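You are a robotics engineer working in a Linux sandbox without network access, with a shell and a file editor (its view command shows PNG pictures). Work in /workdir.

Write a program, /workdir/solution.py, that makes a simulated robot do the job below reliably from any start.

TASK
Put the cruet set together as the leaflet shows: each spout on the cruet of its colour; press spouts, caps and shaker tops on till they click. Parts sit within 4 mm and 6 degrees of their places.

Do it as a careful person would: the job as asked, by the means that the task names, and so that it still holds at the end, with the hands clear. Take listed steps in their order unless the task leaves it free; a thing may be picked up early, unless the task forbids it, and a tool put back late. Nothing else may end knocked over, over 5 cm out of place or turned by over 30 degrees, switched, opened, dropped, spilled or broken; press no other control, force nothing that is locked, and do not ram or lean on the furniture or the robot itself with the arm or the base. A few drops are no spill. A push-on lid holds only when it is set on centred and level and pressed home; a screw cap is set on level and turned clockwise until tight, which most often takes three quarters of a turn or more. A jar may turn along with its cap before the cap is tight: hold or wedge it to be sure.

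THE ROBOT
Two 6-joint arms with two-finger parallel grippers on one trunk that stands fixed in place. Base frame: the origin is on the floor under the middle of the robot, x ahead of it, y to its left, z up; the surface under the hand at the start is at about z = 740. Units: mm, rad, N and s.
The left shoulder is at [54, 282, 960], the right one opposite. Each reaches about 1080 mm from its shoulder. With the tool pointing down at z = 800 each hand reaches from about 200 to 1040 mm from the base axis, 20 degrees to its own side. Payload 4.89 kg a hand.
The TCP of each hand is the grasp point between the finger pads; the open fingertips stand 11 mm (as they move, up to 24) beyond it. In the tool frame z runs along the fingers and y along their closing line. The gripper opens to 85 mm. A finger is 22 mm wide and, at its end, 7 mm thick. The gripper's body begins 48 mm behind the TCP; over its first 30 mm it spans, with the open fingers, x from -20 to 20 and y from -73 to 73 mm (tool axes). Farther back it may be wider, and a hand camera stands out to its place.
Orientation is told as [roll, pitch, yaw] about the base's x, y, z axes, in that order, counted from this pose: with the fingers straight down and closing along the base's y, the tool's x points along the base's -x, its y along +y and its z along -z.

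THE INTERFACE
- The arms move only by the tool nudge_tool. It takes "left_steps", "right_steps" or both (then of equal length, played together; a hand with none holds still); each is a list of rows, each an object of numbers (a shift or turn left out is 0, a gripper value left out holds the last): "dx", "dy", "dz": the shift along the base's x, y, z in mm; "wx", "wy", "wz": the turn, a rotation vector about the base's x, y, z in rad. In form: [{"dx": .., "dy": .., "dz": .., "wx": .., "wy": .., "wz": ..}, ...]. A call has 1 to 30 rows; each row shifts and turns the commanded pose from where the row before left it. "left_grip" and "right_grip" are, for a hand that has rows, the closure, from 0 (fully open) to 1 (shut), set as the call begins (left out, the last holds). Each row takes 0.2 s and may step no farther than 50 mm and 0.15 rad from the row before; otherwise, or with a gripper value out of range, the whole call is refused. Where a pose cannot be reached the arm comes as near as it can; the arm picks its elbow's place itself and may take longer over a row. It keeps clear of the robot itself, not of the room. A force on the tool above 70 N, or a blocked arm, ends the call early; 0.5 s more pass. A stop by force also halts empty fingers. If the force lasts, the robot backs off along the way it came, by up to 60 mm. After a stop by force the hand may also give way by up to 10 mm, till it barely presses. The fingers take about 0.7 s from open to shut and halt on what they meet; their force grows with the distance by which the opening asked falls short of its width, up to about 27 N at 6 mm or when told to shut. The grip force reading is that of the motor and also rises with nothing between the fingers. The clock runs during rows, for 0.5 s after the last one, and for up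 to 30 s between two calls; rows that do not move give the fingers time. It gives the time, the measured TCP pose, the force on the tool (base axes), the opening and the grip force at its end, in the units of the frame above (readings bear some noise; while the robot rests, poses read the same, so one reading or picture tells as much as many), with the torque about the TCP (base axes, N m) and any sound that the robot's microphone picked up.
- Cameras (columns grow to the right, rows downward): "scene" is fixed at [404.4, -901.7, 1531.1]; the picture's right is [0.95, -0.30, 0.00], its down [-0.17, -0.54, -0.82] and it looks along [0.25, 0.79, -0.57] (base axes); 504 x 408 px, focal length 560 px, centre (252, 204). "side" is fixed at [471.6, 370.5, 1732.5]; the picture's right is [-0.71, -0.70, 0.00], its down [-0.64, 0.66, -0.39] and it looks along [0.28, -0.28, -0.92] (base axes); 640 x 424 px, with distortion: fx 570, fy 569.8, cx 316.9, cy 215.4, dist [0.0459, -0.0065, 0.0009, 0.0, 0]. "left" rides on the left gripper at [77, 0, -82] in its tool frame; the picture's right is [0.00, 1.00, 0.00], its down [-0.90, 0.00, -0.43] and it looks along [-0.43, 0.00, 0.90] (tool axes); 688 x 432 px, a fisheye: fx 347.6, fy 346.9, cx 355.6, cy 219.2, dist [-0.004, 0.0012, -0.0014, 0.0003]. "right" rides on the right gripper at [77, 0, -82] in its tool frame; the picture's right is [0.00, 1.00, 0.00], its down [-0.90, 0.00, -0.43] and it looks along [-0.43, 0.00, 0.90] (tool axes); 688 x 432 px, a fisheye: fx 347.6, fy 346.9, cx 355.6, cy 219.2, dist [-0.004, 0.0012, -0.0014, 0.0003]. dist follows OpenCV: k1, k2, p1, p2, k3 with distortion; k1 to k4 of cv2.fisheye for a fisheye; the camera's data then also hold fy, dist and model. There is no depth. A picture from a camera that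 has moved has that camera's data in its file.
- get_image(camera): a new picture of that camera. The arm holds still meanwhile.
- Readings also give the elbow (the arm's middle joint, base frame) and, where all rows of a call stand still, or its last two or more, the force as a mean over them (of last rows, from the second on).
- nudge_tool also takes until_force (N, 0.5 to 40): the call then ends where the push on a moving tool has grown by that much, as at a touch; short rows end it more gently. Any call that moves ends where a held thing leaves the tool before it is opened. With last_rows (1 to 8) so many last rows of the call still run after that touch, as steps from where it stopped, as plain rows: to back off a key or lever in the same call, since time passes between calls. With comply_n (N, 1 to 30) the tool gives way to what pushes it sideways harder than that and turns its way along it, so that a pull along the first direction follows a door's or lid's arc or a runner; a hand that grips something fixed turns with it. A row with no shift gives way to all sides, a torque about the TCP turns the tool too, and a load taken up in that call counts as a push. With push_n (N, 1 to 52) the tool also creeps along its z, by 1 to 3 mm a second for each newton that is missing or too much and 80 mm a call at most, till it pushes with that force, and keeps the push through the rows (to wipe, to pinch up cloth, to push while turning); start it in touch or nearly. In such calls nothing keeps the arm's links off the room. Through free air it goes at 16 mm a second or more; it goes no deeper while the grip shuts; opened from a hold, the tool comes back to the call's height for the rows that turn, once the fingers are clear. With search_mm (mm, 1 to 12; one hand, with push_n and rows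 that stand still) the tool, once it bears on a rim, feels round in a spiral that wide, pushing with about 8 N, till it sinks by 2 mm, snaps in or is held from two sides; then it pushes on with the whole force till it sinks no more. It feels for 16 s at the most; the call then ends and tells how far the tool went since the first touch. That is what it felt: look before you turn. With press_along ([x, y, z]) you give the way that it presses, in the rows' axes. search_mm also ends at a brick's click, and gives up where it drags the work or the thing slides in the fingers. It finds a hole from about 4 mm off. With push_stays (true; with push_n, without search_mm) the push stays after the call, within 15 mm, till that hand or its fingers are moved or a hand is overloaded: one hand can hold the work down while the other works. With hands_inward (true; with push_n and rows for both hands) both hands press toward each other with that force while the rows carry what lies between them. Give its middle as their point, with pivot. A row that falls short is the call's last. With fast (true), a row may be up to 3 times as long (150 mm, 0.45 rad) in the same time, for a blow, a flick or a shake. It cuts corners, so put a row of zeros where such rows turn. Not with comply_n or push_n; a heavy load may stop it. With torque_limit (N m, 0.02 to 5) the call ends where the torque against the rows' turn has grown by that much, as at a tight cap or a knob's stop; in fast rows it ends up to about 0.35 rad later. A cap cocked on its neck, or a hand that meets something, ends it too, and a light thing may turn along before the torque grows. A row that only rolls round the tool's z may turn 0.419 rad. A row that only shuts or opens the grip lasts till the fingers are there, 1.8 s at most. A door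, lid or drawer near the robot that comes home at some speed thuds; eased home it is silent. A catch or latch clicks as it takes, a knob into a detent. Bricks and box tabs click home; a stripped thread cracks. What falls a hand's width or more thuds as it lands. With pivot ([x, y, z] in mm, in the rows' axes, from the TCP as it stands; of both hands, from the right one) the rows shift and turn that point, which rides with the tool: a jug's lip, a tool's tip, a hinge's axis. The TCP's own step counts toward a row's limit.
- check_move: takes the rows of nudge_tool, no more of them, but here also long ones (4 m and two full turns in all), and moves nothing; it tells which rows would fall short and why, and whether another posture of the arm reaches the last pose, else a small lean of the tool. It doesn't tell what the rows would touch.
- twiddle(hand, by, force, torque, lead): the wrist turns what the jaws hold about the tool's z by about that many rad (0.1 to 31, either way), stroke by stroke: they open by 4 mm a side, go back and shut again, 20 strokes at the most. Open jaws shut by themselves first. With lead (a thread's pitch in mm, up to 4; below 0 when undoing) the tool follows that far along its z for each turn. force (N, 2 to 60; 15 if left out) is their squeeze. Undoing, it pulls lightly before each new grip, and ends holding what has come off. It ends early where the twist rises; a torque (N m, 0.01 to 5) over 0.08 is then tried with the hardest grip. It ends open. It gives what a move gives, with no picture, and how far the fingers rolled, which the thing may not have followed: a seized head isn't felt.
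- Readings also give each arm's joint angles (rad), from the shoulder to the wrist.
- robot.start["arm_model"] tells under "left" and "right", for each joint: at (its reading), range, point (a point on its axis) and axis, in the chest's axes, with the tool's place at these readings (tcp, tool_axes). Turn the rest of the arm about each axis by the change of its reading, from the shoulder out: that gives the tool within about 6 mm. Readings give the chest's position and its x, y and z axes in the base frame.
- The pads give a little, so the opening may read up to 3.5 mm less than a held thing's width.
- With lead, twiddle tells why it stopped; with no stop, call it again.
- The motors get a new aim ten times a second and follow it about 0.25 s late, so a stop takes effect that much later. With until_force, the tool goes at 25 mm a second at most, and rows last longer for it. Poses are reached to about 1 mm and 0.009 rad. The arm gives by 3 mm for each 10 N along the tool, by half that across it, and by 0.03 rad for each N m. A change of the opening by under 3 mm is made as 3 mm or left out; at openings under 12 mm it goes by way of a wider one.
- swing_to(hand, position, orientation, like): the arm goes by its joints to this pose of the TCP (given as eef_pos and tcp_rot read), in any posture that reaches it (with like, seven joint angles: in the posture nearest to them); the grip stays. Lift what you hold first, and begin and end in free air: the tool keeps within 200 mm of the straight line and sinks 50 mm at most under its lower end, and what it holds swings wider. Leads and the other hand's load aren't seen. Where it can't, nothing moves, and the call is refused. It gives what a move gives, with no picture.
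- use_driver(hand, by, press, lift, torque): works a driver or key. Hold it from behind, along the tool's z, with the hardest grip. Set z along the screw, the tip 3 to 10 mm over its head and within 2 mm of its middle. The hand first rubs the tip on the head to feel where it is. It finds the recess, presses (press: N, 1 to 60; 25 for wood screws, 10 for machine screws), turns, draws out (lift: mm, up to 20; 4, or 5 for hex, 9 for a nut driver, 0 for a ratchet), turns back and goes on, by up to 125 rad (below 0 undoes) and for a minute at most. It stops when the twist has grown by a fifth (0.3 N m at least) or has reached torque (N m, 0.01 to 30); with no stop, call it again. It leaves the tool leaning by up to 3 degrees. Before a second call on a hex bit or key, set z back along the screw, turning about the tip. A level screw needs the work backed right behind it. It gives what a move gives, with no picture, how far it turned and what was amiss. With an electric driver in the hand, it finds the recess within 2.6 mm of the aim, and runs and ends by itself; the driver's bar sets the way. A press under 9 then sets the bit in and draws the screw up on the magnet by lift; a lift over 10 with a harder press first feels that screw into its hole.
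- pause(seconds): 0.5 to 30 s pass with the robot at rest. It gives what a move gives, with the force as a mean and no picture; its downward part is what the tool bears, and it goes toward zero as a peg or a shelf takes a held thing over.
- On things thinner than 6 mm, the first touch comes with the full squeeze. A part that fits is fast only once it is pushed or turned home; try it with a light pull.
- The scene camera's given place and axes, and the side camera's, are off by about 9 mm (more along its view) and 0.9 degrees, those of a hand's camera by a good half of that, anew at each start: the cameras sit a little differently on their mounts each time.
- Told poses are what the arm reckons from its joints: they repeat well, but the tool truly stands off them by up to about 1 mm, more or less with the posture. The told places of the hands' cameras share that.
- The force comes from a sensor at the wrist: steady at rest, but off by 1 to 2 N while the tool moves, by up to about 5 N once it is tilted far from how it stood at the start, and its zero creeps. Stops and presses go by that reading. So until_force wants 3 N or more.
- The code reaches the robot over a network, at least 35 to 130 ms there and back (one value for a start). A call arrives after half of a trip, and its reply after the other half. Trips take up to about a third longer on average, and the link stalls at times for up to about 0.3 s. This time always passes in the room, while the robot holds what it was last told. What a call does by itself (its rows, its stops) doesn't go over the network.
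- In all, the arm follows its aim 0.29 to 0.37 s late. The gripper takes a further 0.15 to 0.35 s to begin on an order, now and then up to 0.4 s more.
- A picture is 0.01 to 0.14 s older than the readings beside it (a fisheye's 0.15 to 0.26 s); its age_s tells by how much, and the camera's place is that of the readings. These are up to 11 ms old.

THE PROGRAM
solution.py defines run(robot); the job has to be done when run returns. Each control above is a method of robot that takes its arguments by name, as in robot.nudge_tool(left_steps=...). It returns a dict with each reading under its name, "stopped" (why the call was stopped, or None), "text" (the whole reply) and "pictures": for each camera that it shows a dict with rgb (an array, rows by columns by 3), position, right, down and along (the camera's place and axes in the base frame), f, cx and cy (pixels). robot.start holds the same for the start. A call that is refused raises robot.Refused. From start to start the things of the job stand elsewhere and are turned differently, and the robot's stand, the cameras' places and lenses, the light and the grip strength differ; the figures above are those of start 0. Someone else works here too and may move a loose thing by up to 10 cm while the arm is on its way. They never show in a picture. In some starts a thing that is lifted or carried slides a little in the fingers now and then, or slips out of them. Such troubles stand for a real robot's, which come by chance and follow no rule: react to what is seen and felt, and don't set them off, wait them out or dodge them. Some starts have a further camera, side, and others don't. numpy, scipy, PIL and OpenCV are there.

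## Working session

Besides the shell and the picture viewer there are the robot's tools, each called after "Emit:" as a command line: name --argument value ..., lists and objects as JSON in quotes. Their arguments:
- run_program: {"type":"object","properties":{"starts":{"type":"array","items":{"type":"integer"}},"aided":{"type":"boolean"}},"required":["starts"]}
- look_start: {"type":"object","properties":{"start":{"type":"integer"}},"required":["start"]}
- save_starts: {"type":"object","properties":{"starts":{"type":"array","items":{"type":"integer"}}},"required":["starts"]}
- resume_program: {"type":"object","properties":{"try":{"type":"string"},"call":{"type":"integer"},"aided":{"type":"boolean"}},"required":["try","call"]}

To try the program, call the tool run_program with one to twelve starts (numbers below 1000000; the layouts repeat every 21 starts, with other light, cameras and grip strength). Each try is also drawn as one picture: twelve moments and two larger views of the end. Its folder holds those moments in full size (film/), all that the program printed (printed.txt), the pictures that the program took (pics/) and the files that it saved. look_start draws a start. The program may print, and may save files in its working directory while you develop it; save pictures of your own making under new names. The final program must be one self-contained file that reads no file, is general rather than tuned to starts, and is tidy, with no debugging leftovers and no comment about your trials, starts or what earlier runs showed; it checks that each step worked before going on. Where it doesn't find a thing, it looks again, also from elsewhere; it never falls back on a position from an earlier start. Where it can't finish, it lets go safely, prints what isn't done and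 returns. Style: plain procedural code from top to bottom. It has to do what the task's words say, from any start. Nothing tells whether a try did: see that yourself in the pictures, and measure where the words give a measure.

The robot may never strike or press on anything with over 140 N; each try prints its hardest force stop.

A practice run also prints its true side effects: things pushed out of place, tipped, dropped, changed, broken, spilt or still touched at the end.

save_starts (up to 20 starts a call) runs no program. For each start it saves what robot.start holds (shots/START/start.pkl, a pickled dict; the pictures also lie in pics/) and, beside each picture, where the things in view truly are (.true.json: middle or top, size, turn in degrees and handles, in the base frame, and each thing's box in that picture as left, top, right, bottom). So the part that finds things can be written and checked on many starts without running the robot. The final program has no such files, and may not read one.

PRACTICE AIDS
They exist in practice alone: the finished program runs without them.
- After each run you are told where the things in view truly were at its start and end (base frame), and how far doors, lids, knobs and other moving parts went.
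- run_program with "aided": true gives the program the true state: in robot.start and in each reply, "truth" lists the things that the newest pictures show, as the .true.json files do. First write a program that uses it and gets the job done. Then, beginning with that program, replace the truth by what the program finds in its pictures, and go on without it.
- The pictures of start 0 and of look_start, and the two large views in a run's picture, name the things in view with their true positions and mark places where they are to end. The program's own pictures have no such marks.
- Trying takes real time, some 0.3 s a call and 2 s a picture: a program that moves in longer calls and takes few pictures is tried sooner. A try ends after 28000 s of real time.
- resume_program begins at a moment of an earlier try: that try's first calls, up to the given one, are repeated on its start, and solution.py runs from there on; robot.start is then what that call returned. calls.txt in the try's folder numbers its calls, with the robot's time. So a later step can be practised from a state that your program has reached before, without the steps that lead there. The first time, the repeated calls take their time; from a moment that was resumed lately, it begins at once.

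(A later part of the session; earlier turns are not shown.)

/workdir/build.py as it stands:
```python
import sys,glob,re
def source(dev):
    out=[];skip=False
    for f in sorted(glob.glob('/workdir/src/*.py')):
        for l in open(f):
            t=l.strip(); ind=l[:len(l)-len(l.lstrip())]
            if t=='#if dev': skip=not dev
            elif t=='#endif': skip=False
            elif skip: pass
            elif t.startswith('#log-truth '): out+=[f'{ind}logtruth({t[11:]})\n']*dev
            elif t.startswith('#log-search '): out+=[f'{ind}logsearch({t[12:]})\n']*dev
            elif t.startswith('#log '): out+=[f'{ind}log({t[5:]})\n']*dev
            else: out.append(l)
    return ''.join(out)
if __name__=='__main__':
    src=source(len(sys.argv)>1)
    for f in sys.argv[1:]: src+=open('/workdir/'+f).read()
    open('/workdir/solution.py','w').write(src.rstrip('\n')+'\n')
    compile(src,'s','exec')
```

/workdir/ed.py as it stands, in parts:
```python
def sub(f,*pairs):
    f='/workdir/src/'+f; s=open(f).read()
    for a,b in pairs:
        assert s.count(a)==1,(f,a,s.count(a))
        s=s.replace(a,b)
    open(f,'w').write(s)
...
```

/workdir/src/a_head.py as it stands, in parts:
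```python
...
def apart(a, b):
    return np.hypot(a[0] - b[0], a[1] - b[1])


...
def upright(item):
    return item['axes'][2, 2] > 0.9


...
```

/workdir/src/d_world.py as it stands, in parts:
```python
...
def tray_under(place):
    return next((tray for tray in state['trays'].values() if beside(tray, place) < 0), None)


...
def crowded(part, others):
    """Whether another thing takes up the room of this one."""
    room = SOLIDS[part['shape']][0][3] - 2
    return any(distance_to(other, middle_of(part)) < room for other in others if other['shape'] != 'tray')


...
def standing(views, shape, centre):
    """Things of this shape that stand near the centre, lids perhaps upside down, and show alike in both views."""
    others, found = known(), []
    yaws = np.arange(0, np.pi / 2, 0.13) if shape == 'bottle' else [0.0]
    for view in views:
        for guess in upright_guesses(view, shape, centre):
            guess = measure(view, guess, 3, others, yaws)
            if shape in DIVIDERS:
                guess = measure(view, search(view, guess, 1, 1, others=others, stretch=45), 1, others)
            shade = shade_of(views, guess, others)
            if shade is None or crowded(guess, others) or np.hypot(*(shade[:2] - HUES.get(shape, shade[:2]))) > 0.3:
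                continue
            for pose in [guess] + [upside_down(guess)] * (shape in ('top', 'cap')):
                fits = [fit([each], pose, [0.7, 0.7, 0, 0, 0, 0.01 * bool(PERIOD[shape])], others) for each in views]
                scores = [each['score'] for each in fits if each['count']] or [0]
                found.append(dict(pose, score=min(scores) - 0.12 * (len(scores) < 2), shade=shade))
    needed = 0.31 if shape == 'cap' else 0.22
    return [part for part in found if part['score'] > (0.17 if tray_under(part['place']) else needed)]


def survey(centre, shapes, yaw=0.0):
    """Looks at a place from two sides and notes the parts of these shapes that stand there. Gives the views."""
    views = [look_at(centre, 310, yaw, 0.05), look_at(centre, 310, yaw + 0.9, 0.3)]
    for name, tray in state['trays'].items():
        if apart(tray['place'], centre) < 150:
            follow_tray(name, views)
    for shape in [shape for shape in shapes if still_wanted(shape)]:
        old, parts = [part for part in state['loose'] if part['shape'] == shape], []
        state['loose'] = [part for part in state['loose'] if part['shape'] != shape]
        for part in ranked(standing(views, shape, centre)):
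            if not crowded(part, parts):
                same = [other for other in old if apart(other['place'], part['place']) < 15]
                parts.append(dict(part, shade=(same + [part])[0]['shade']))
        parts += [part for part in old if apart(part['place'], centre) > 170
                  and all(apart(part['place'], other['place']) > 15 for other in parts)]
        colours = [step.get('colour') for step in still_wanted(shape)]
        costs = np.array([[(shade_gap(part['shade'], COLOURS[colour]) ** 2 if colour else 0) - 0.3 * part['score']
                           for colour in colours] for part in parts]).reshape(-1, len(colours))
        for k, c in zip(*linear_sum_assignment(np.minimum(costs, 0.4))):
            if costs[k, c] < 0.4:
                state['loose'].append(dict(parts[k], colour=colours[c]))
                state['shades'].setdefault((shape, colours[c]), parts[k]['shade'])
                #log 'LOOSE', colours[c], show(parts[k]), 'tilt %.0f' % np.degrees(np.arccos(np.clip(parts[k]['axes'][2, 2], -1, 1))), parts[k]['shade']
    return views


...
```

```bash
cd /workdir; for s in 35 44; do echo "## $s"; grep "=====\|PICK\|DROP\|SETDOWN\|RESCUE\|FALLEN\|TOUCH [a-z]\|FAILED\|would meet\|SURVEYED\|LOST\|out of reach" runs/023_start$s/log.txt | cut -c1-150 | sed -n '/black shaker top/,$p' | grep -v "===== brown\|===== yellow"; done
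```

```text
## 35
===== black shaker top
PICK top [389.75 843.59 744.09] yaw 0.0 score 0.39 n 143 [1.42 0.4  0.  ]
DROP 0.5 [431.4 690.  881.4]
SURVEYED [437.4 667.4 740. ] []
PICK top [505.28 803.82 744.09] yaw 0.0 score 0.26 n 142 [-0.33  0.86  0.  ]
TOUCH black shaker top 12.3 [-0.13 -0.35 12.29]
TOUCH black shaker top 12.5 [-0.19  0.2  12.51]
TOUCH black shaker top 12.7 [-0.03 -0.06 12.75]
TOUCH black shaker top 12.8 [-0.5  -0.65 12.84]
TOUCH black shaker top 13.0 [ 0.25  0.12 13.04]
TOUCH black shaker top 13.2 [ 0.53  0.2  13.16]
SETDOWN 2.5 [454.03 222.4  766.06] [0. 0. 0.] (323.57, 0.16, -0.16, 1008.06)
RESCUE (array([449.26, 209.48, 770.2 ]), array([-0.  , -0.59,  1.31]), {'pitch': 0.98, 'width': 36, 'wide': 56, 'cost': 5.41})
SETDOWN 0.0 [451.66 173.63 775.93] [ 0.    0.98 -1.57] (503.99, -0.66, -0.62, 976.51)
RESCUE (array([447.53, 200.32, 777.43]), array([ 0.28, -0.36, -1.67]), {'pitch': 1.10, 'width': 36, 'wide': 56, 'cost': 3.46})
SURVEYED [451.66 185.43 762.04] []
SURVEYED [451.66 185.43 762.04] []
FALLEN top [656.57 669.39 759.33] yaw -111.9 score 0.17 n 319 -> ('top [668.95 665.42 756.71] yaw 9.3 score 0.03 n 475', 'middle', array([661.86, 664.
SURVEYED [448.25 877.87 740.09] []
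SURVEYED [396.71 585.08 740.09] []
FALLEN top [457.47 632.01 769.05] yaw 61.4 score 0.20 n 200 -> ('top [456.77 649.6  768.05] yaw 65.7 score 0.11 n 238', 'middle', array([453.81, 643.0
SURVEYED [404.4  784.93 740.09] []
SURVEYED [389.02 385.23 740.09] []
SURVEYED [412.1  984.78 740.09] []
FALLEN top [416.27 184.2  760.56] yaw 102.5 score 0.28 n 337 -> ('top [415.76 199.31 761.85] yaw -65.9 score 0.25 n 447', 'middle', array([415.75, 192
SURVEYED [381.32 185.38 740.09] []
RESCUE (array([419.33, 179.55, 775.67]), array([ 0.32, -0.64,  1.37]), {'pitch': 0.90, 'width': 36, 'wide': 56, 'cost': 3.61})
SETDOWN 1.1 [451.66 178.14 763.92] [ 0.    0.9  -1.57] (485.79, -0.74, -0.60, 972.41)
PICK top [451.02 189.32 744.09] yaw 105.0 score 0.34 n 142 [-0.64 -3.36  0.  ]
TOUCH black shaker top 12.4 [ 0.48 -0.43 12.42]
TOUCH black shaker top 12.6 [-0.59  0.29 12.63]
TOUCH black shaker top 12.9 [ 0.16 -0.44 12.93]
TOUCH black shaker top 12.8 [-0.19  0.08 12.81]
TOUCH black shaker top 13.0 [-0.37  0.38 13.02]
TOUCH black shaker top 13.2 [ 0.4   0.03 13.16]
SETDOWN 4.4 [453.64 222.41 767.78] [0. 0. 0.] (323.47, 0.16, -0.16, 1009.78)
RESCUE (array([449.24, 209.47, 770.23]), array([-0.  , -0.59,  1.31]), {'pitch': 0.98, 'width': 36, 'wide': 56, 'cost': 5.41})
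SETDOWN 0.0 [451.66 173.35 775.  ] [ 0.    0.98 -1.57] (504.20, -0.66, -0.62, 975.60)
RESCUE (array([447.53, 200.32, 777.47]), array([ 0.28, -0.36, -1.67]), {'pitch': 1.10, 'width': 36, 'wide': 56, 'cost': 3.46})
SETDOWN 0.4 [451.66 177.71 762.26] [-0.    1.1  -1.57] (522.71, -0.55, -0.64, 948.09)
PICK top [450.24 192.57 744.09] yaw 135.1 score 0.41 n 143 [-1.42 -0.11  0.  ]
TOUCH black shaker top 1.2 [-0.09 -0.33  1.24]
===== white shaker top
PICK top [397.34 922.39 744.09] yaw 0.0 score 0.40 n 143 [1.56 0.26 0.  ]
DROP 0.3 [427.3 822.3 884.1]
SURVEYED [437.9 787.2 740. ] []
PICK top [438.43 782.41 744.09] yaw 0.0 score 0.43 n 142 [0.33 0.88 0.  ]
TOUCH white shaker top 1.3 [0.2  0.07 1.33]
===== blue bottle
PICK bottle [526.24 289.6  744.09] yaw -0.5 score 0.39 n 246 [0.19 0.54 0.  ]
TOUCH blue bottle 0.6 [0.02 0.2  0.55]
===== red bottle
PICK bottle [446.69 370.04 744.09] yaw -0.4 score 0.45 n 245 [ 0.16 -0.12  0.  ]
TOUCH red bottle 0.4 [ 0.18 -0.33  0.43]
===== blue spout
PICK spout [341.61 377.84 744.09] yaw 0.0 score 0.36 n 158 [-0.03 -0.17  0.  ]
DROP 0.55 [386.2 478.8 884.4]
SURVEYED [392.  490.6 740. ] [('blue cruet s', [389.0, 481.0, 756.0], 0)]
PICK spout [388.28 481.45 740.09] yaw 0.0 score 0.40 n 158 [0.35 0.47 0.  ]
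TOUCH blue spout 1.4 [0.24 0.24 1.36]
===== red spout
PICK spout [344.75 273.39 744.09] yaw 0.0 score 0.40 n 159 [ 0.53 -0.58  0.  ]
DROP 0.7 [415.2 510.8 901.9]
SURVEYED [419.3 525.7 740. ] [('blue cruet s', [423.0, 561.0, 844.0], 0)]
PICK spout [281.28 498.35 740.09] yaw 0.0 score 0.33 n 161 [ 0.52 -0.42  0.  ]
TOUCH red spout 9.6 [ 0.11 -0.34  9.63]
===== blue spout cap
RESCUE (array([338.86, 926.77, 771.27]), array([ 0.  , -0.59, -1.31]), {'pitch': 0.98, 'width': 16.2, 'wide': 36.2, 'cost': 5.41})
SETDOWN 1.7 [451.66 172.97 767.02] [ 0.    0.98 -1.57] (504.34, -0.66, -0.62, 967.64)
RESCUE (array([451.66, 198.35, 770.93]), array([ 0.  , -0.22, -1.57]), {'pitch': 1.10, 'width': 16.2, 'wide': 26.2, 'cost': 1.70})
SETDOWN 0.6 [481.63 174.91 763.41] [-0.    1.1  -1.57] (543.89, -0.57, -0.61, 948.09)
PICK cap [334.95 813.18 744.09] yaw 0.0 score 0.38 n 64 [0.88 0.02 0.  ]
DROP 0.7 [396.6 636.9 901.3]
FALLEN cap [361.75 688.73 748.85] yaw 136.4 score 0.33 n 142 -> ('cap [363.2  688.07 748.62] yaw -50.8 score 0.29 n 221', 'middle', array([367.82, 682
SURVEYED [400.4 626.4 740. ] [('white spout ', [481.0, 190.0, 752.0], 180)]
RESCUE (array([369.1 , 680.88, 767.39]), array([-0.  ,  0.03, -0.88]), {'pitch': 0.07, 'width': 16.2, 'wide': 36.2, 'cost': 4.25})
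SETDOWN 1.0 [455.77 220.95 770.39] [ 0.    0.07 -0.52] (345.40, -0.35, -0.17, 1018.43)
RESCUE (array([457.75, 219.8 , 770.93]), array([ 0.  , -0.22,  2.62]), {'pitch': 1.10, 'width': 16.2, 'wide': 36.2, 'cost': 1.45})
SETDOWN 0.3 [432.55 238.95 763.09] [ 0.    1.1  -1.05] (537.09, -0.31, -0.43, 957.69)
PICK cap [420.26 250.96 744.09] yaw 120.0 score 0.01 n 64 [-3.72 -2.83  0.  ]
SURVEYED [423.99 253.79 744.09] [('white spout ', [481.0, 190.0, 752.0], 180)]
RESCUE (array([481.43, 175.73, 771.27]), array([-0.  , -0.59,  1.57]), {'pitch': 0.98, 'width': 16.2, 'wide': 36.2, 'cost': 5.41})
SETDOWN 0.9 [451.66 172.37 765.7 ] [ 0.    0.98 -1.57] (504.82, -0.66, -0.63, 966.37)
RESCUE (array([451.66, 198.38, 770.93]), array([ 0.  , -0.22, -1.57]), {'pitch': 1.10, 'width': 16.2, 'wide': 26.2, 'cost': 1.70})
SETDOWN 0.5 [457.43 325.68 763.24] [-0.    1.1  -1.57] (406.89, -0.83, -0.39, 933.14)
PICK cap [458.28 340.12 744.09] yaw -0.0 score 0.38 n 64 [ 0.86 -2.44  0.  ]
TOUCH blue spout cap 1.2 [-0.04  0.33  1.24]
===== red spout cap
PICK cap [441.71 237.82 744.09] yaw 0.0 score 0.20 n 65 [2.05 1.38 0.  ]
DROP 0.45 [443.7 406.5 906.4]
SURVEYED [443.4 436.9 740. ] []
SURVEYED [443.4 436.9 740. ] []
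SURVEYED [448.16 877.95 740.09] []
FALLEN cap [245.92 657.6  744.55] yaw -30.3 score 0.25 n 120 -> ('cap [259.8  654.8  749.43] yaw 178.5 score 0.30 n 222', 'middle', array([252.5 , 654
SURVEYED [396.71 585.08 740.09] [('white spout ', [423.0, 561.0, 858.0], 0)]
RESCUE (array([250.35, 654.98, 768.13]), array([ 0.  , -0.04, -0.02]), {'pitch': 1.10, 'width': 16.2, 'wide': 36.2, 'cost': 1.66})
SETDOWN 0.6 [481.63 175.95 763.41] [-0.    1.1  -1.57] (543.04, -0.57, -0.61, 948.02)
PICK cap [482.45 180.72 744.09] yaw 90.0 score 0.42 n 61 [  0.81 -10.81   0.  ]
SURVEYED [481.63 191.52 744.09] []
PICK cap [482.29 179.56 744.09] yaw 0.0 score 0.39 n 64 [ 1.01 -0.47  0.  ]
TOUCH red spout cap 1.2 [-0.15 -0.04  1.16]
===== end
## 44
===== black shaker top
PICK top [921.75 221.24 743.59] yaw 0.0 score 0.38 n 142 [ 1.14 -2.07  0.  ]
DROP 0.5 [814.6 103.8 881.3]
SURVEYED [798.4  85.9 740. ] []
PICK top [826.71 113.12 739.59] yaw 0.0 score 0.31 n 142 [0.95 0.72 0.  ]
TOUCH black shaker top 12.8 [-0.18 -0.24 12.79]
TOUCH black shaker top 12.8 [ 0.22  0.46 12.79]
TOUCH black shaker top 13.0 [ 0.22 -0.2  13.  ]
TOUCH black shaker top 13.0 [ 0.01 -0.64 12.96]
TOUCH black shaker top 13.2 [ 0.33 -0.21 13.15]
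TOUCH black shaker top 13.3 [ 0.04  0.5  13.35]
SETDOWN 1.2 [ 533.52 -194.77  766.27] [ 0.    0.   -0.52] (665.88, 0.22, -0.74, 1008.27)
RESCUE (array([ 520.91, -187.81,  769.68]), array([-0.  , -0.59, -0.52]), {'pitch': 0.98, 'width': 36, 'wide': 56, 'cost': 5.41})
SETDOWN 1.8 [777.62 180.43 771.25] [-0.    0.98  1.05] (733.35, 0.68, 0.08, 970.97)
RESCUE (array([767.08, 162.16, 774.63]), array([ 0.  , -0.07,  1.05]), {'pitch': 1.10, 'width': 36, 'wide': 56, 'cost': 1.67})
SETDOWN 0.1 [754.37 156.07 762.11] [-0.    1.1   1.05] (727.39, 0.59, 0.07, 945.91)
PICK top [748.44 145.69 739.59] yaw 92.1 score 0.42 n 142 [1.39 2.3  0.  ]
TOUCH black shaker top 1.4 [-0.1   0.03  1.39]
===== white shaker top
PICK top [977.67 278.44 743.59] yaw 0.0 score 0.42 n 143 [-0.82  1.1   0.  ]
DROP 0.3 [897.9 205.7 884.2]
SURVEYED [872.  181.8 740. ] []
PICK top [883.37 191.43 743.59] yaw 0.0 score 0.24 n 142 [ 0.6 -0.8  0. ]
TOUCH white shaker top 1.5 [-0.2   0.02  1.52]
===== blue bottle
PICK bottle [ 621.85 -289.21  743.59] yaw 48.2 score 0.36 n 251 [-0.05  0.17  0.  ]
TOUCH blue bottle 0.6 [ 0.5  -0.39  0.59]
===== red bottle
PICK bottle [ 616.61 -176.17  743.59] yaw 48.1 score 0.43 n 247 [-0.35  0.18  0.  ]
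TOUCH red bottle 0.6 [-0.69 -0.23  0.61]
===== blue spout
PICK spout [ 543.96 -100.58  743.59] yaw 0.0 score 0.35 n 158 [-0.76 -1.29  0.  ]
DROP 0.55 [604.3 -46.8 884.1]
FALLEN spout [ 652.34 -129.84  754.7 ] yaw 61.1 score 0.18 n 316 -> ('spout [ 652.22 -129.12  757.08] yaw 66.7 score 0.23 n 488', 'middle', array([ 66
SURVEYED [611.9 -40.6 740. ] [('blue cruet s', [661.0, -116.0, 758.0], 90)]
RESCUE (array([ 657.63, -121.32,  774.38]), array([0.  , 0.05, 0.97]), {'pitch': 0.07, 'width': 36, 'wide': 56, 'cost': 4.26})
SETDOWN 1.1 [549.84 -85.94 778.85] [ 0.    0.07 -0.52] (611.88, 0.08, -0.61, 1027.29)
RESCUE (array([557.91, -90.6 , 774.87]), array([-0.  ,  0.67, -0.52]), {'pitch': -0.60, 'width': 36, 'wide': 56, 'cost': 2.26})
SETDOWN 1.4 [ 564.56 -146.22  771.76] [ 0.   -0.6  -0.52] (534.44, 0.14, -0.70, 915.60)
PICK spout [ 570.05 -145.15  743.59] yaw -30.0 score 0.36 n 158 [-5.33  7.32  0.  ]
TOUCH blue spout 1.0 [0.08 0.13 0.99]
===== red spout
PICK spout [ 501.72 -152.75  743.59] yaw 0.0 score 0.43 n 159 [ -2.3  -11.26   0.  ]
DROP 0.7 [614.9  -9.6 901.2]
FALLEN spout [579.51   5.39 761.82] yaw 168.9 score 0.26 n 328 -> ('spout [579.69   4.96 763.44] yaw 168.3 score 0.31 n 421', 'middle', array([591.19,
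SURVEYED [621.9  -1.3 740. ] [('blue cruet s', [654.0, -3.0, 844.0], 0)]
RESCUE (array([589.22,   2.99, 774.54]), array([ 0.01,  0.19, -0.2 ]), {'pitch': -0.53, 'width': 36, 'wide': 56, 'cost': 4.81})
LOST spout [589.6   2.8 813.7]
FALLEN spout [575.85   3.28 767.07] yaw -179.2 score 0.32 n 233 -> ('spout [570.62   3.21 763.27] yaw 178.1 score 0.42 n 420', 'middle', array([582.14
SURVEYED [589.6   2.8 740. ] []
RESCUE (array([580.54,   2.89, 774.19]), array([ 0.01,  0.2 , -0.03]), {'pitch': -0.53, 'width': 36, 'wide': 56, 'cost': 4.68})
SETDOWN 1.6 [496.28 -79.23 780.62] [ 0.   -0.53 -0.52] (445.88, 0.13, -0.68, 939.48)
RESCUE (array([515.49, -90.32, 774.87]), array([ 0.  ,  0.67, -0.52]), {'pitch': -0.60, 'width': 36, 'wide': 56, 'cost': 1.90})
SETDOWN 1.6 [502.31 -82.71 771.28] [ 0.   -0.6  -0.52] (444.29, 0.13, -0.68, 915.02)
PICK spout [508.58 -87.15 743.59] yaw -30.0 score 0.42 n 158 [-3.59  1.26  0.  ]
TOUCH red spout 1.0 [-0.25 -0.03  0.98]
===== blue spout cap
PICK cap [860.2  231.69 743.59] yaw 0.0 score 0.38 n 64 [ 0.29 -1.15  0.  ]
DROP 0.7 [715.9  67.3 900.6]
FALLEN cap [692.7   99.1  749.56] yaw 21.7 score 0.27 n 164 -> ('cap [697.28 109.06 747.58] yaw 109.5 score 0.24 n 214', 'middle', array([700.16, 102.
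SURVEYED [706.4  57.3 740. ] []
RESCUE (array([693.2 , 118.52, 765.08]), array([-0.  ,  0.83,  1.98]), {'pitch': 0.83, 'width': 16.2, 'wide': 26.2, 'cost': 6.91})
SETDOWN 1.9 [529.21 -88.41 769.43] [0.   0.83 0.  ] (741.12, 0.36, -0.50, 1002.03)
RESCUE (array([503.14, -88.41, 771.01]), array([-0.  , -0.37,  0.  ]), {'pitch': 1.10, 'width': 16.2, 'wide': 26.2, 'cost': 1.58})
SETDOWN -0.8 [523.81 -84.16 762.  ] [ 0.    1.1  -2.09] (686.45, -0.82, -0.92, 932.39)
PICK cap [532.06 -71.97 743.59] yaw 60.0 score 0.42 n 65 [-1.47 -4.63  0.  ]
TOUCH blue spout cap 1.1 [0.06 0.02 1.13]
===== red spout cap
PICK cap [894.2  267.35 743.59] yaw 0.0 score 0.32 n 64 [-0.5  -1.18  0.  ]
DROP 0.45 [790.7 169.6 906.2]
SURVEYED [772.1 152.4 740. ] [('white spout ', [757.0, 191.0, 748.0], 180)]
RESCUE (array([752.64, 205.46, 766.77]), array([ 0.  , -0.59, -1.31]), {'pitch': 0.98, 'width': 16.2, 'wide': 36.2, 'cost': 5.41})
SETDOWN 0.8 [ 502.46 -105.22  765.7 ] [ 0.    0.98 -2.09] (681.07, -0.90, -0.94, 952.49)
RESCUE (array([516.66, -80.63, 771.01]), array([ 0.  , -0.37, -2.09]), {'pitch': 1.10, 'width': 16.2, 'wide': 26.2, 'cost': 1.58})
SETDOWN -0.6 [524.34 -83.25 762.19] [ 0.    1.1  -2.09] (685.77, -0.82, -0.92, 932.45)
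PICK cap [530.72 -71.19 743.59] yaw 164.9 score 0.44 n 64 [-2.8  -3.86  0.  ]
TOUCH red spout cap 1.7 [-0.25 -0.12  1.68]
===== end
```

```bash
cd /workdir; grep -n "LOOSE None cap.*tilt 180\|LOOSE None top.*tilt 180" runs/02[123]_*/log.txt | cut -c1-170; cat t14.py; cat t12.py
```

```text
runs/022_start35/log.txt:712:LOOSE None top [448.62 226.76 758.57] yaw 180.0 score 0.45 n None tilt 180 [-0.05  0.01  0.06]
runs/022_start35/log.txt:3607:LOOSE None top [410.52 867.18 758.57] yaw 180.0 score 0.31 n None tilt 180 [-0.05  0.01  0.16]
runs/022_start35/log.txt:3676:LOOSE None top [410.52 867.18 758.57] yaw 180.0 score 0.31 n None tilt 180 [-0.05  0.01  0.16]
runs/023_start35/log.txt:1066:LOOSE None cap [342.57 912.92 758.69] yaw 180.0 score 0.26 n 65 tilt 180 [-0.05 -0.    0.74]
runs/023_start35/log.txt:1360:LOOSE None cap [481.43 190.07 758.69] yaw 180.0 score 0.44 n 65 tilt 180 [-0.05 -0.    0.74]
runs/023_start44/log.txt:1002:LOOSE None cap [756.35 191.61 754.19] yaw 180.0 score 0.55 n 56 tilt 180 [ 0.   -0.04  0.21]
# offline re-run of the first two surveys of logged runs: compares the parts found with the truth
from dev import *
import sys,time
VERB[0]=False
for D in sorted(d for r in sys.argv[1:] for d in glob.glob(f'runs/{r}*/')):
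    if not os.path.exists(D+'v014.pkl'): continue
    n=next(k for k in range(7,20) if loadview(D,k)['state']['trays'])
    V=[loadview(D,k) for k in range(n,n+4)]
    state.update(V[0]['state']); state.update(loose=[],shades={},seated=[])
    it=iter(V); G['look_at']=lambda *a,**k: next(it); t0=time.time()
    for name,shapes in TRAYS.items(): survey(state['trays'][name]['place'],shapes)
    T={(t['name'],tuple(t['centre'])):t for v in V for t in (v['truth'] or []) if 'stand' not in t['name']}
    bad=[]
    for t in T.values():
        nm=t['name'].replace('salt','white').replace('pepper','black'); sh=shape_of(nm)
        p=min([p for p in state['loose'] if p['shape']==sh],key=lambda p:apart(p['place'],t['centre']),default=None)
        if not p or apart(p['place'],t['centre'])>3 or not upright(p) or (p['colour'] and p['colour'] not in nm): bad.append(nm)
    print(D[5:-1],len(state['loose']),len(T),bad,'min',{s:round(min([p['score'] for p in state['loose'] if p['shape']==s],default=0),2) for s in GRIPS},'%.0fs'%(time.time()-t0),flush=True)
from dev import *
import time,sys
VERB[0]=False
d=lambda f:f"{f['score']:.2f} {middle_of(f).round()} t{np.degrees(np.arccos(np.clip(f['axes'][2,2],-1,1))):.0f}" if f['score'] else '0'
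def load(D,n,k=2):
    vs=[loadview(D,m) for m in range(n-k+1,n+1)]; state.update(vs[-1]['state']); 
    v=vs[0]; centre=on_sight(v,v['eye']+v['tool']@np.array([-0.31,0,0.95]),TABLE)
    return vs,centre
```

```bash
cd /workdir && python3 - <<'E'
from ed import *
sub('d_world.py',
("""    needed = 0.31 if shape == 'cap' else 0.22
    return [part for part in found if part['score'] > (0.17 if tray_under(part['place']) else needed)]
""","""    off_tray = 0.31 if shape == 'cap' else 0.22
    return [part for part in found
            if part['score'] > (0.3 if not upright(part) else 0.17 if tray_under(part['place']) else off_tray)]
"""),
("""            if not crowded(part, parts):
                same = [other for other in old if apart(other['place'], part['place']) < 15]
                parts.append(dict(part, shade=(same + [part])[0]['shade']))
""","""            before = next((other for other in old if apart(other['place'], part['place']) < 15), part)
            if upright(part) >= upright(before) and not crowded(part, parts):
                parts.append(dict(part, shade=before['shade']))
"""))
E
sed -i 's/if upright(part) >= upright(before) and not crowded(part, parts):/if (upright(part) or not upright(before)) and not crowded(part, parts):/' src/d_world.py
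python3 build.py hooks.py && awk 'length>120' src/*.py | grep -v '#log'; cat summ.py | head -40
```

```text
import sys,re,glob
# one line per start: only the unusual things
for D in sorted(glob.glob('/workdir/runs/%s_*/'%sys.argv[1])):
    L=open(D+'log.txt').read().split('\n'); steps=[];cur=None
    for l in L:
        if l.startswith('====='): cur=[l[6:],[]]; steps.append(cur)
        elif cur: cur[1].append(l)
    out=[]
    for name,ls in steps:
        picks=[l for l in ls if l.startswith('PICK')]; touch=[l.split('[')[0].split()[-1] for l in ls if l.startswith('TOUCH')]
        notes=[]
        if len(picks)!=1: notes.append('picks '+','.join(re.search(r'score (\S+)',l)[1] for l in picks))
        if len(touch)!=1: notes.append('touch '+','.join(touch))
        notes+=['LOST' for l in ls if l.startswith('LOST')]+['noclick' for l in ls if l.startswith('PRESSED False') and 'divider' not in name and 'bottle' not in name]
        notes+=['restand' for l in ls if l.startswith('stand again')][:1]+['resurvey' for l in ls if l.startswith('LOOSE')][:1]+['thud' for l in ls if 'thud' in l]
        notes+=['FORCE' for l in ls if 'stopped' in l and 'TOUCH' not in l and 'left the tool' not in l]+['reach' for l in ls if 'out of reach' in l][:1]
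        notes+=['low '+l.split()[0]+re.search(r'score (\S+)',l)[1] for l in ls if l.startswith(('RESULT','SUPPORT')) and float(re.search(r'score (\S+)',l)[1])<0.17]
        notes+=[l for l in ls if l.startswith('NOTE')]
        if notes and name!='end': out.append(name+': '+' '.join(notes))
    print(D.split('_')[-1][5:-1],'|',len(steps),'|','; '.join(out),'|',open(D+'printed.txt').read().strip()[:150])
```

Emit:
run_program --starts '[58,59,60,61,63,64,65,66]' --aided false

```text
start 58: the program ran to its end; ended at 601 s after 378 calls; force stops 0; side effects: none; picture: runs/024_start58/film.png
truly, at the start (base frame, mm): marble cruet stand middle [756.0, 72.0, 763.0], turned 132.0 degrees; short divider middle [966.0, 332.0, 761.0], turned -124.0 degrees; short divider middle [1012.0, 301.0, 761.0], turned -124.0 degrees; long divider middle [1058.0, 271.0, 761.0], turned -124.0 degrees; brown soy cruet middle [686.0, -85.0, 788.0], turned -135.0 degrees; blue vinegar cruet middle [629.0, -142.0, 788.0], turned -135.0 degrees; yellow patis cruet middle [573.0, -198.0, 788.0], turned -135.0 degrees; red ketchup cruet middle [629.0, -28.0, 788.0], turned -135.0 degrees; square salt shaker middle [573.0, -85.0, 788.0], turned -135.0 degrees; square pepper shaker middle [515.0, -132.0, 788.0], turned 40.0 degrees; brown cruet spout middle [460.0, -28.0, 760.0], turned 151.0 degrees; white spout cap middle [918.0, 454.0, 752.0], turned -124.0 degrees; blue cruet spout middle [560.0, 51.0, 760.0], turned -135.0 degrees; white spout cap middle [890.0, 413.0, 752.0], turned -124.0 degrees; yellow cruet spout middle [448.0, -108.0, 760.0], turned -75.0 degrees; white spout cap middle [862.0, 371.0, 752.0], turned -124.0 degrees
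truly, at the end (base frame, mm): marble cruet stand middle [756.0, 72.0, 763.0], turned 132.0 degrees; short divider middle [774.0, 51.0, 769.0], turned -138.0 degrees; short divider middle [737.0, 93.0, 769.0], turned -138.0 degrees; long divider middle [756.0, 71.0, 769.0], turned 132.0 degrees; brown soy cruet middle [772.0, 11.0, 796.0], turned -140.0 degrees; blue vinegar cruet middle [697.0, 94.0, 796.0], turned -138.0 degrees; yellow patis cruet middle [814.0, 48.0, 796.0], turned -138.0 degrees; red ketchup cruet middle [739.0, 132.0, 796.0], turned -138.0 degrees; square salt shaker middle [777.0, 90.0, 796.0], turned -138.0 degrees; square pepper shaker middle [736.0, 53.0, 796.0], turned 42.0 degrees; brown cruet spout middle [772.0, 11.0, 844.0], turned 162.0 degrees; white spout cap middle [739.0, 132.0, 858.0], turned -141.0 degrees; blue cruet spout middle [697.0, 94.0, 844.0], turned -137.0 degrees; white spout cap middle [814.0, 48.0, 858.0], turned -141.0 degrees; yellow cruet spout middle [814.0, 48.0, 844.0], turned -48.0 degrees; white spout cap middle [697.0, 94.0, 858.0], turned -141.0 degrees
The cruet set is put together.

start 59: the program ran to its end; ended at 622 s after 378 calls; force stops 0; side effects: none; picture: runs/024_start59/film.png
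truly, at the start (base frame, mm): marble cruet stand middle [832.0, 31.0, 763.0], turned -58.0 degrees; short divider middle [1009.0, 228.0, 761.0], turned -135.0 degrees; short divider middle [1048.0, 190.0, 761.0], turned -135.0 degrees; long divider middle [1087.0, 151.0, 761.0], turned -135.0 degrees; brown soy cruet middle [739.0, -127.0, 788.0], turned -128.0 degrees; blue vinegar cruet middle [689.0, -190.0, 788.0], turned -128.0 degrees; yellow patis cruet middle [640.0, -253.0, 788.0], turned -128.0 degrees; red ketchup cruet middle [676.0, -78.0, 788.0], turned -128.0 degrees; square salt shaker middle [626.0, -141.0, 788.0], turned -128.0 degrees; square pepper shaker middle [577.0, -204.0, 788.0], turned -128.0 degrees; brown cruet spout middle [512.0, -84.0, 760.0], turned 107.0 degrees; white spout cap middle [985.0, 358.0, 752.0], turned -135.0 degrees; blue cruet spout middle [597.0, -8.0, 760.0], turned -128.0 degrees; white spout cap middle [950.0, 322.0, 752.0], turned -135.0 degrees; yellow cruet spout middle [515.0, -171.0, 760.0], turned -35.0 degrees; white spout cap middle [914.0, 287.0, 752.0], turned -135.0 degrees
truly, at the end (base frame, mm): marble cruet stand middle [832.0, 31.0, 763.0], turned -58.0 degrees; short divider middle [846.0, 7.0, 769.0], turned -148.0 degrees; short divider middle [817.0, 55.0, 769.0], turned -147.0 degrees; long divider middle [832.0, 31.0, 769.0], turned 123.0 degrees; brown soy cruet middle [838.0, -32.0, 796.0], turned -148.0 degrees; blue vinegar cruet middle [778.0, 64.0, 796.0], turned -147.0 degrees; yellow patis cruet middle [886.0, -1.0, 796.0], turned -147.0 degrees; red ketchup cruet middle [826.0, 93.0, 796.0], turned -58.0 degrees; square salt shaker middle [856.0, 46.0, 796.0], turned -148.0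 degrees; square pepper shaker middle [809.0, 16.0, 796.0], turned -148.0 degrees; brown cruet spout middle [838.0, -32.0, 844.0], turned 109.0 degrees; white spout cap middle [826.0, 93.0, 858.0], turned -149.0 degrees; blue cruet spout middle [778.0, 64.0, 844.0], turned -142.0 degrees; white spout cap middle [886.0, -1.0, 858.0], turned -148.0 degrees; yellow cruet spout middle [886.0, -1.0, 844.0], turned -17.0 degrees; white spout cap middle [778.0, 64.0, 858.0], turned -147.0 degrees
The cruet set is put together.

start 60: the program ran to its end; ended at 582 s after 364 calls; force stops 0; side effects: none; picture: runs/024_start60/film.png
truly, at the start (base frame, mm): marble cruet stand middle [761.0, 98.0, 763.0], turned -59.0 degrees; short divider middle [972.0, 266.0, 761.0], turned -136.0 degrees; short divider middle [1010.0, 227.0, 761.0], turned -136.0 degrees; long divider middle [1049.0, 187.0, 761.0], turned -136.0 degrees; brown soy cruet middle [727.0, -129.0, 788.0], turned -136.0 degrees; blue vinegar cruet middle [670.0, -185.0, 788.0], turned -136.0 degrees; yellow patis cruet middle [613.0, -240.0, 788.0], turned -136.0 degrees; red ketchup cruet middle [671.0, -71.0, 788.0], turned -136.0 degrees; square salt shaker middle [614.0, -127.0, 788.0], turned -136.0 degrees; square pepper shaker middle [557.0, -183.0, 788.0], turned -136.0 degrees; brown cruet spout middle [520.0, -72.0, 760.0], turned -136.0 degrees; white spout cap middle [950.0, 396.0, 752.0], turned -136.0 degrees; blue cruet spout middle [603.0, 9.0, 760.0], turned -136.0 degrees; white spout cap middle [914.0, 361.0, 752.0], turned -136.0 degrees; yellow cruet spout middle [485.0, -141.0, 760.0], turned 168.0 degrees; white spout cap middle [879.0, 326.0, 752.0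], turned -136.0 degrees
truly, at the end (base frame, mm): marble cruet stand middle [761.0, 98.0, 763.0], turned -59.0 degrees; short divider middle [775.0, 74.0, 769.0], turned -149.0 degrees; short divider middle [746.0, 121.0, 769.0], turned -149.0 degrees; long divider middle [761.0, 97.0, 769.0], turned -59.0 degrees; brown soy cruet middle [766.0, 34.0, 796.0], turned -149.0 degrees; blue vinegar cruet middle [708.0, 131.0, 796.0], turned -149.0 degrees; yellow patis cruet middle [815.0, 64.0, 796.0], turned -59.0 degrees; red ketchup cruet middle [757.0, 159.0, 796.0], turned -149.0 degrees; square salt shaker middle [785.0, 113.0, 796.0], turned -149.0 degrees; square pepper shaker middle [737.0, 83.0, 796.0], turned -149.0 degrees; brown cruet spout middle [766.0, 34.0, 844.0], turned -120.0 degrees; white spout cap middle [757.0, 159.0, 858.0], turned -151.0 degrees; blue cruet spout middle [708.0, 131.0, 844.0], turned -104.0 degrees; white spout cap middle [815.0, 64.0, 858.0], turned -151.0 degrees; yellow cruet spout middle [815.0, 64.0, 844.0], turned -177.0 degrees; white spout cap middle [708.0, 131.0, 858.0], turned -151.0 degrees
The cruet set is put together.

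start 61: the program ran to its end; ended at 604 s after 366 calls; force stops 0; side effects: none; picture: runs/024_start61/film.png
truly, at the start (base frame, mm): marble cruet stand middle [785.0, 122.0, 763.0], turned 114.0 degrees; short divider middle [1009.0, 289.0, 761.0], turned -146.0 degrees; short divider middle [1040.0, 244.0, 761.0], turned -146.0 degrees; long divider middle [1071.0, 199.0, 761.0], turned -146.0 degrees; brown soy cruet middle [706.0, -106.0, 788.0], turned -135.0 degrees; blue vinegar cruet middle [649.0, -162.0, 788.0], turned -135.0 degrees; yellow patis cruet middle [593.0, -219.0, 788.0], turned -135.0 degrees; red ketchup cruet middle [649.0, -49.0, 788.0], turned -135.0 degrees; square salt shaker middle [593.0, -106.0, 788.0], turned -135.0 degrees; square pepper shaker middle [518.0, -148.0, 788.0], turned -89.0 degrees; brown cruet spout middle [498.0, -52.0, 760.0], turned -135.0 degrees; white spout cap middle [1010.0, 421.0, 752.0], turned -146.0 degrees; blue cruet spout middle [580.0, 30.0, 760.0], turned -135.0 degrees; white spout cap middle [969.0, 392.0, 752.0], turned -146.0 degrees; yellow cruet spout middle [457.0, -93.0, 760.0], turned -135.0 degrees; white spout cap middle [927.0, 364.0, 752.0], turned -146.0 degrees
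truly, at the end (base frame, mm): marble cruet stand middle [785.0, 122.0, 763.0], turned 114.0 degrees; short divider middle [796.0, 96.0, 769.0], turned -157.0 degrees; short divider middle [774.0, 148.0, 769.0], turned -156.0 degrees; long divider middle [785.0, 122.0, 769.0], turned -66.0 degrees; brown soy cruet middle [782.0, 59.0, 796.0], turned -157.0 degrees; blue vinegar cruet middle [736.0, 162.0, 796.0], turned -156.0 degrees; yellow patis cruet middle [834.0, 82.0, 796.0], turned -66.0 degrees; red ketchup cruet middle [789.0, 185.0, 796.0], turned -156.0 degrees; square salt shaker middle [811.0, 133.0, 796.0], turned -156.0 degrees; square pepper shaker middle [760.0, 111.0, 796.0], turned -66.0 degrees; brown cruet spout middle [782.0, 59.0, 844.0], turned -113.0 degrees; white spout cap middle [789.0, 185.0, 858.0], turned -167.0 degrees; blue cruet spout middle [736.0, 162.0, 844.0], turned -112.0 degrees; white spout cap middle [834.0, 82.0, 858.0], turned -167.0 degrees; yellow cruet spout middle [834.0, 82.0, 844.0], turned -111.0 degrees; white spout cap middle [736.0, 162.0, 858.0], turned -153.0 degrees
The cruet set is put together.

start 63: the program ran to its end; ended at 597 s after 371 calls; force stops 0; side effects: none; picture: runs/024_start63/film.png
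truly, at the start (base frame, mm): marble cruet stand middle [794.0, 96.0, 763.0], turned 143.0 degrees; short divider middle [974.0, 265.0, 761.0], turned -129.0 degrees; short divider middle [1017.0, 231.0, 761.0], turned -129.0 degrees; long divider middle [1060.0, 196.0, 761.0], turned -129.0 degrees; brown soy cruet middle [726.0, -127.0, 788.0], turned -136.0 degrees; blue vinegar cruet middle [669.0, -183.0, 788.0], turned -136.0 degrees; yellow patis cruet middle [605.0, -245.0, 788.0], turned 180.0 degrees; red ketchup cruet middle [670.0, -70.0, 788.0], turned -136.0 degrees; square salt shaker middle [613.0, -126.0, 788.0], turned -136.0 degrees; square pepper shaker middle [556.0, -181.0, 788.0], turned -136.0 degrees; brown cruet spout middle [474.0, -72.0, 760.0], turned -27.0 degrees; white spout cap middle [936.0, 391.0, 752.0], turned -129.0 degrees; blue cruet spout middle [602.0, 10.0, 760.0], turned -136.0 degrees; white spout cap middle [905.0, 352.0, 752.0], turned -129.0 degrees; yellow cruet spout middle [491.0, -139.0, 760.0], turned 55.0 degrees; white spout cap middle [874.0, 313.0, 752.0], turned -129.0 degrees
truly, at the end (base frame, mm): marble cruet stand middle [794.0, 96.0, 763.0], turned 143.0 degrees; short divider middle [816.0, 79.0, 769.0], turned -127.0 degrees; short divider middle [772.0, 113.0, 769.0], turned -127.0 degrees; long divider middle [794.0, 96.0, 769.0], turned -37.0 degrees; brown soy cruet middle [822.0, 40.0, 796.0], turned -128.0 degrees; blue vinegar cruet middle [733.0, 107.0, 796.0], turned -126.0 degrees; yellow patis cruet middle [856.0, 84.0, 796.0], turned -127.0 degrees; red ketchup cruet middle [767.0, 152.0, 796.0], turned -128.0 degrees; square salt shaker middle [812.0, 118.0, 796.0], turned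 -128.0 degrees; square pepper shaker middle [778.0, 74.0, 796.0], turned -128.0 degrees; brown cruet spout middle [822.0, 40.0, 844.0], turned -4.0 degrees; white spout cap middle [767.0, 152.0, 858.0], turned -152.0 degrees; blue cruet spout middle [733.0, 107.0, 844.0], turned -127.0 degrees; white spout cap middle [856.0, 84.0, 858.0], turned -151.0 degrees; yellow cruet spout middle [856.0, 84.0, 844.0], turned 47.0 degrees; white spout cap middle [733.0, 107.0, 858.0], turned -151.0 degrees
The cruet set is put together.

start 64: the program ran to its end; ended at 549 s after 339 calls; force stops 0; side effects: none; picture: runs/024_start64/film.png
truly, at the start (base frame, mm): marble cruet stand middle [443.0, 574.0, 763.0], turned -137.0 degrees; short divider middle [475.0, 875.0, 761.0], turned -97.0 degrees; short divider middle [530.0, 868.0, 761.0], turned -97.0 degrees; long divider middle [584.0, 861.0, 761.0], turned -97.0 degrees; brown soy cruet middle [511.0, 378.0, 788.0], turned -85.0 degrees; blue vinegar cruet middle [535.0, 311.0, 788.0], turned 102.0 degrees; yellow patis cruet middle [539.0, 211.0, 788.0], turned 121.0 degrees; red ketchup cruet middle [432.0, 371.0, 788.0], turned -85.0 degrees; square salt shaker middle [439.0, 291.0, 788.0], turned -85.0 degrees; square pepper shaker middle [409.0, 214.0, 788.0], turned 123.0 degrees; brown cruet spout middle [337.0, 252.0, 760.0], turned -85.0 degrees; white spout cap middle [378.0, 964.0, 752.0], turned -97.0 degrees; blue cruet spout middle [326.0, 368.0, 760.0], turned -85.0 degrees; white spout cap middle [371.0, 914.0, 752.0], turned -97.0 degrees; yellow cruet spout middle [342.0, 195.0, 760.0], turned -85.0 degrees; white spout cap middle [365.0, 865.0, 752.0], turned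 -97.0 degrees
truly, at the end (base frame, mm): marble cruet stand middle [443.0, 574.0, 763.0], turned -137.0 degrees; short divider middle [422.0, 555.0, 769.0], turned -47.0 degrees; short divider middle [464.0, 593.0, 769.0], turned -47.0 degrees; long divider middle [443.0, 574.0, 769.0], turned -137.0 degrees; brown soy cruet middle [383.0, 556.0, 796.0], turned -47.0 degrees; blue vinegar cruet middle [465.0, 633.0, 796.0], turned 132.0 degrees; yellow patis cruet middle [421.0, 516.0, 796.0], turned 132.0 degrees; red ketchup cruet middle [503.0, 592.0, 796.0], turned -47.0 degrees; square salt shaker middle [463.0, 554.0, 796.0], turned -48.0 degrees; square pepper shaker middle [425.0, 595.0, 796.0], turned -137.0 degrees; brown cruet spout middle [383.0, 556.0, 844.0], turned -26.0 degrees; white spout cap middle [503.0, 592.0, 858.0], turned -131.0 degrees; blue cruet spout middle [465.0, 633.0, 844.0], turned -57.0 degrees; white spout cap middle [421.0, 516.0, 858.0], turned -130.0 degrees; yellow cruet spout middle [421.0, 516.0, 844.0], turned -28.0 degrees; white spout cap middle [465.0, 633.0, 858.0], turned -115.0 degrees
The cruet set is put together.

start 65: the program ran to its end; ended at 578 s after 368 calls; force stops 0; side effects: none; picture: runs/024_start65/film.png
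truly, at the start (base frame, mm): marble cruet stand middle [713.0, 14.0, 763.0], turned 169.0 degrees; short divider middle [989.0, 215.0, 761.0], turned -134.0 degrees; short divider middle [1029.0, 176.0, 761.0], turned -134.0 degrees; long divider middle [1069.0, 138.0, 761.0], turned -134.0 degrees; brown soy cruet middle [676.0, -230.0, 788.0], turned -132.0 degrees; blue vinegar cruet middle [622.0, -289.0, 788.0], turned -132.0 degrees; yellow patis cruet middle [583.0, -341.0, 788.0], turned 51.0 degrees; red ketchup cruet middle [617.0, -176.0, 788.0], turned -132.0 degrees; square salt shaker middle [563.0, -235.0, 788.0], turned -132.0 degrees; square pepper shaker middle [509.0, -294.0, 788.0], turned -132.0 degrees; brown cruet spout middle [466.0, -185.0, 760.0], turned -132.0 degrees; white spout cap middle [963.0, 343.0, 752.0], turned -134.0 degrees; blue cruet spout middle [544.0, -100.0, 760.0], turned -132.0 degrees; white spout cap middle [929.0, 307.0, 752.0], turned -134.0 degrees; yellow cruet spout middle [406.0, -224.0, 760.0], turned -14.0 degrees; white spout cap middle [894.0, 271.0, 752.0], turned -134.0 degrees
truly, at the end (base frame, mm): marble cruet stand middle [713.0, 14.0, 763.0], turned 169.0 degrees; short divider middle [741.0, 9.0, 769.0], turned -101.0 degrees; short divider middle [686.0, 19.0, 769.0], turned -101.0 degrees; long divider middle [713.0, 14.0, 769.0], turned -11.0 degrees; brown soy cruet middle [763.0, -24.0, 796.0], turned -101.0 degrees; blue vinegar cruet middle [653.0, -3.0, 796.0], turned -101.0 degrees; yellow patis cruet middle [774.0, 30.0, 796.0], turned 79.0 degrees; red ketchup cruet middle [663.0, 52.0, 796.0], turned -101.0 degrees; square salt shaker middle [719.0, 41.0, 796.0], turned -101.0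 degrees; square pepper shaker middle [708.0, -13.0, 796.0], turned -101.0 degrees; brown cruet spout middle [763.0, -24.0, 844.0], turned -114.0 degrees; white spout cap middle [663.0, 52.0, 858.0], turned -162.0 degrees; blue cruet spout middle [653.0, -3.0, 844.0], turned -113.0 degrees; white spout cap middle [774.0, 30.0, 858.0], turned -162.0 degrees; yellow cruet spout middle [774.0, 30.0, 844.0], turned 5.0 degrees; white spout cap middle [653.0, -3.0, 858.0], turned -162.0 degrees
The cruet set is put together.

start 66: the program ran to its end; ended at 582 s after 348 calls; force stops 0; side effects: none; picture: runs/024_start66/film.png
truly, at the start (base frame, mm): marble cruet stand middle [447.0, 520.0, 763.0], turned -92.0 degrees; short divider middle [460.0, 810.0, 761.0], turned -101.0 degrees; short divider middle [514.0, 800.0, 761.0], turned -101.0 degrees; long divider middle [568.0, 789.0, 761.0], turned -101.0 degrees; brown soy cruet middle [532.0, 332.0, 788.0], turned -88.0 degrees; blue vinegar cruet middle [535.0, 252.0, 788.0], turned -88.0 degrees; yellow patis cruet middle [539.0, 172.0, 788.0], turned -88.0 degrees; red ketchup cruet middle [452.0, 329.0, 788.0], turned -88.0 degrees; square salt shaker middle [467.0, 245.0, 788.0], turned 89.0 degrees; square pepper shaker middle [459.0, 169.0, 788.0], turned -88.0 degrees; brown cruet spout middle [352.0, 215.0, 760.0], turned -88.0 degrees; white spout cap middle [368.0, 903.0, 752.0], turned -101.0 degrees; blue cruet spout middle [347.0, 331.0, 760.0], turned -88.0 degrees; white spout cap middle [359.0, 854.0, 752.0], turned -101.0 degrees; yellow cruet spout middle [397.0, 167.0, 760.0], turned -173.0 degrees; white spout cap middle [350.0, 805.0, 752.0], turned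 -101.0 degrees
truly, at the end (base frame, mm): marble cruet stand middle [447.0, 520.0, 763.0], turned -92.0 degrees; short divider middle [446.0, 492.0, 769.0], turned 178.0 degrees; short divider middle [449.0, 548.0, 769.0], turned 178.0 degrees; long divider middle [448.0, 521.0, 769.0], turned -92.0 degrees; brown soy cruet middle [419.0, 465.0, 796.0], turned -92.0 degrees; blue vinegar cruet middle [422.0, 578.0, 796.0], turned -2.0 degrees; yellow patis cruet middle [475.0, 463.0, 796.0], turned -93.0 degrees; red ketchup cruet middle [479.0, 575.0, 796.0], turned -92.0 degrees; square salt shaker middle [476.0, 519.0, 796.0], turned 88.0 degrees; square pepper shaker middle [420.0, 522.0, 796.0], turned -2.0 degrees; brown cruet spout middle [419.0, 465.0, 844.0], turned -44.0 degrees; white spout cap middle [479.0, 575.0, 858.0], turned -119.0 degrees; blue cruet spout middle [422.0, 578.0, 844.0], turned -59.0 degrees; white spout cap middle [475.0, 463.0, 858.0], turned -132.0 degrees; yellow cruet spout middle [475.0, 463.0, 844.0], turned -116.0 degrees; white spout cap middle [422.0, 578.0, 858.0], turned -132.0 degrees
The cruet set is put together.
```

```bash
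cd /workdir; python3 summ.py 024
```

```text
58 | 20 | short divider 1: touch 33.0,0.1 | The cruet set is put together.
59 | 20 | yellow spout: picks 0.00,0.39 resurvey | The cruet set is put together.
60 | 20 |  | The cruet set is put together.
61 | 20 |  | The cruet set is put together.
63 | 20 |  | The cruet set is put together.
64 | 20 |  | The cruet set is put together.
65 | 20 |  | The cruet set is put together.
66 | 20 |  | The cruet set is put together.
```

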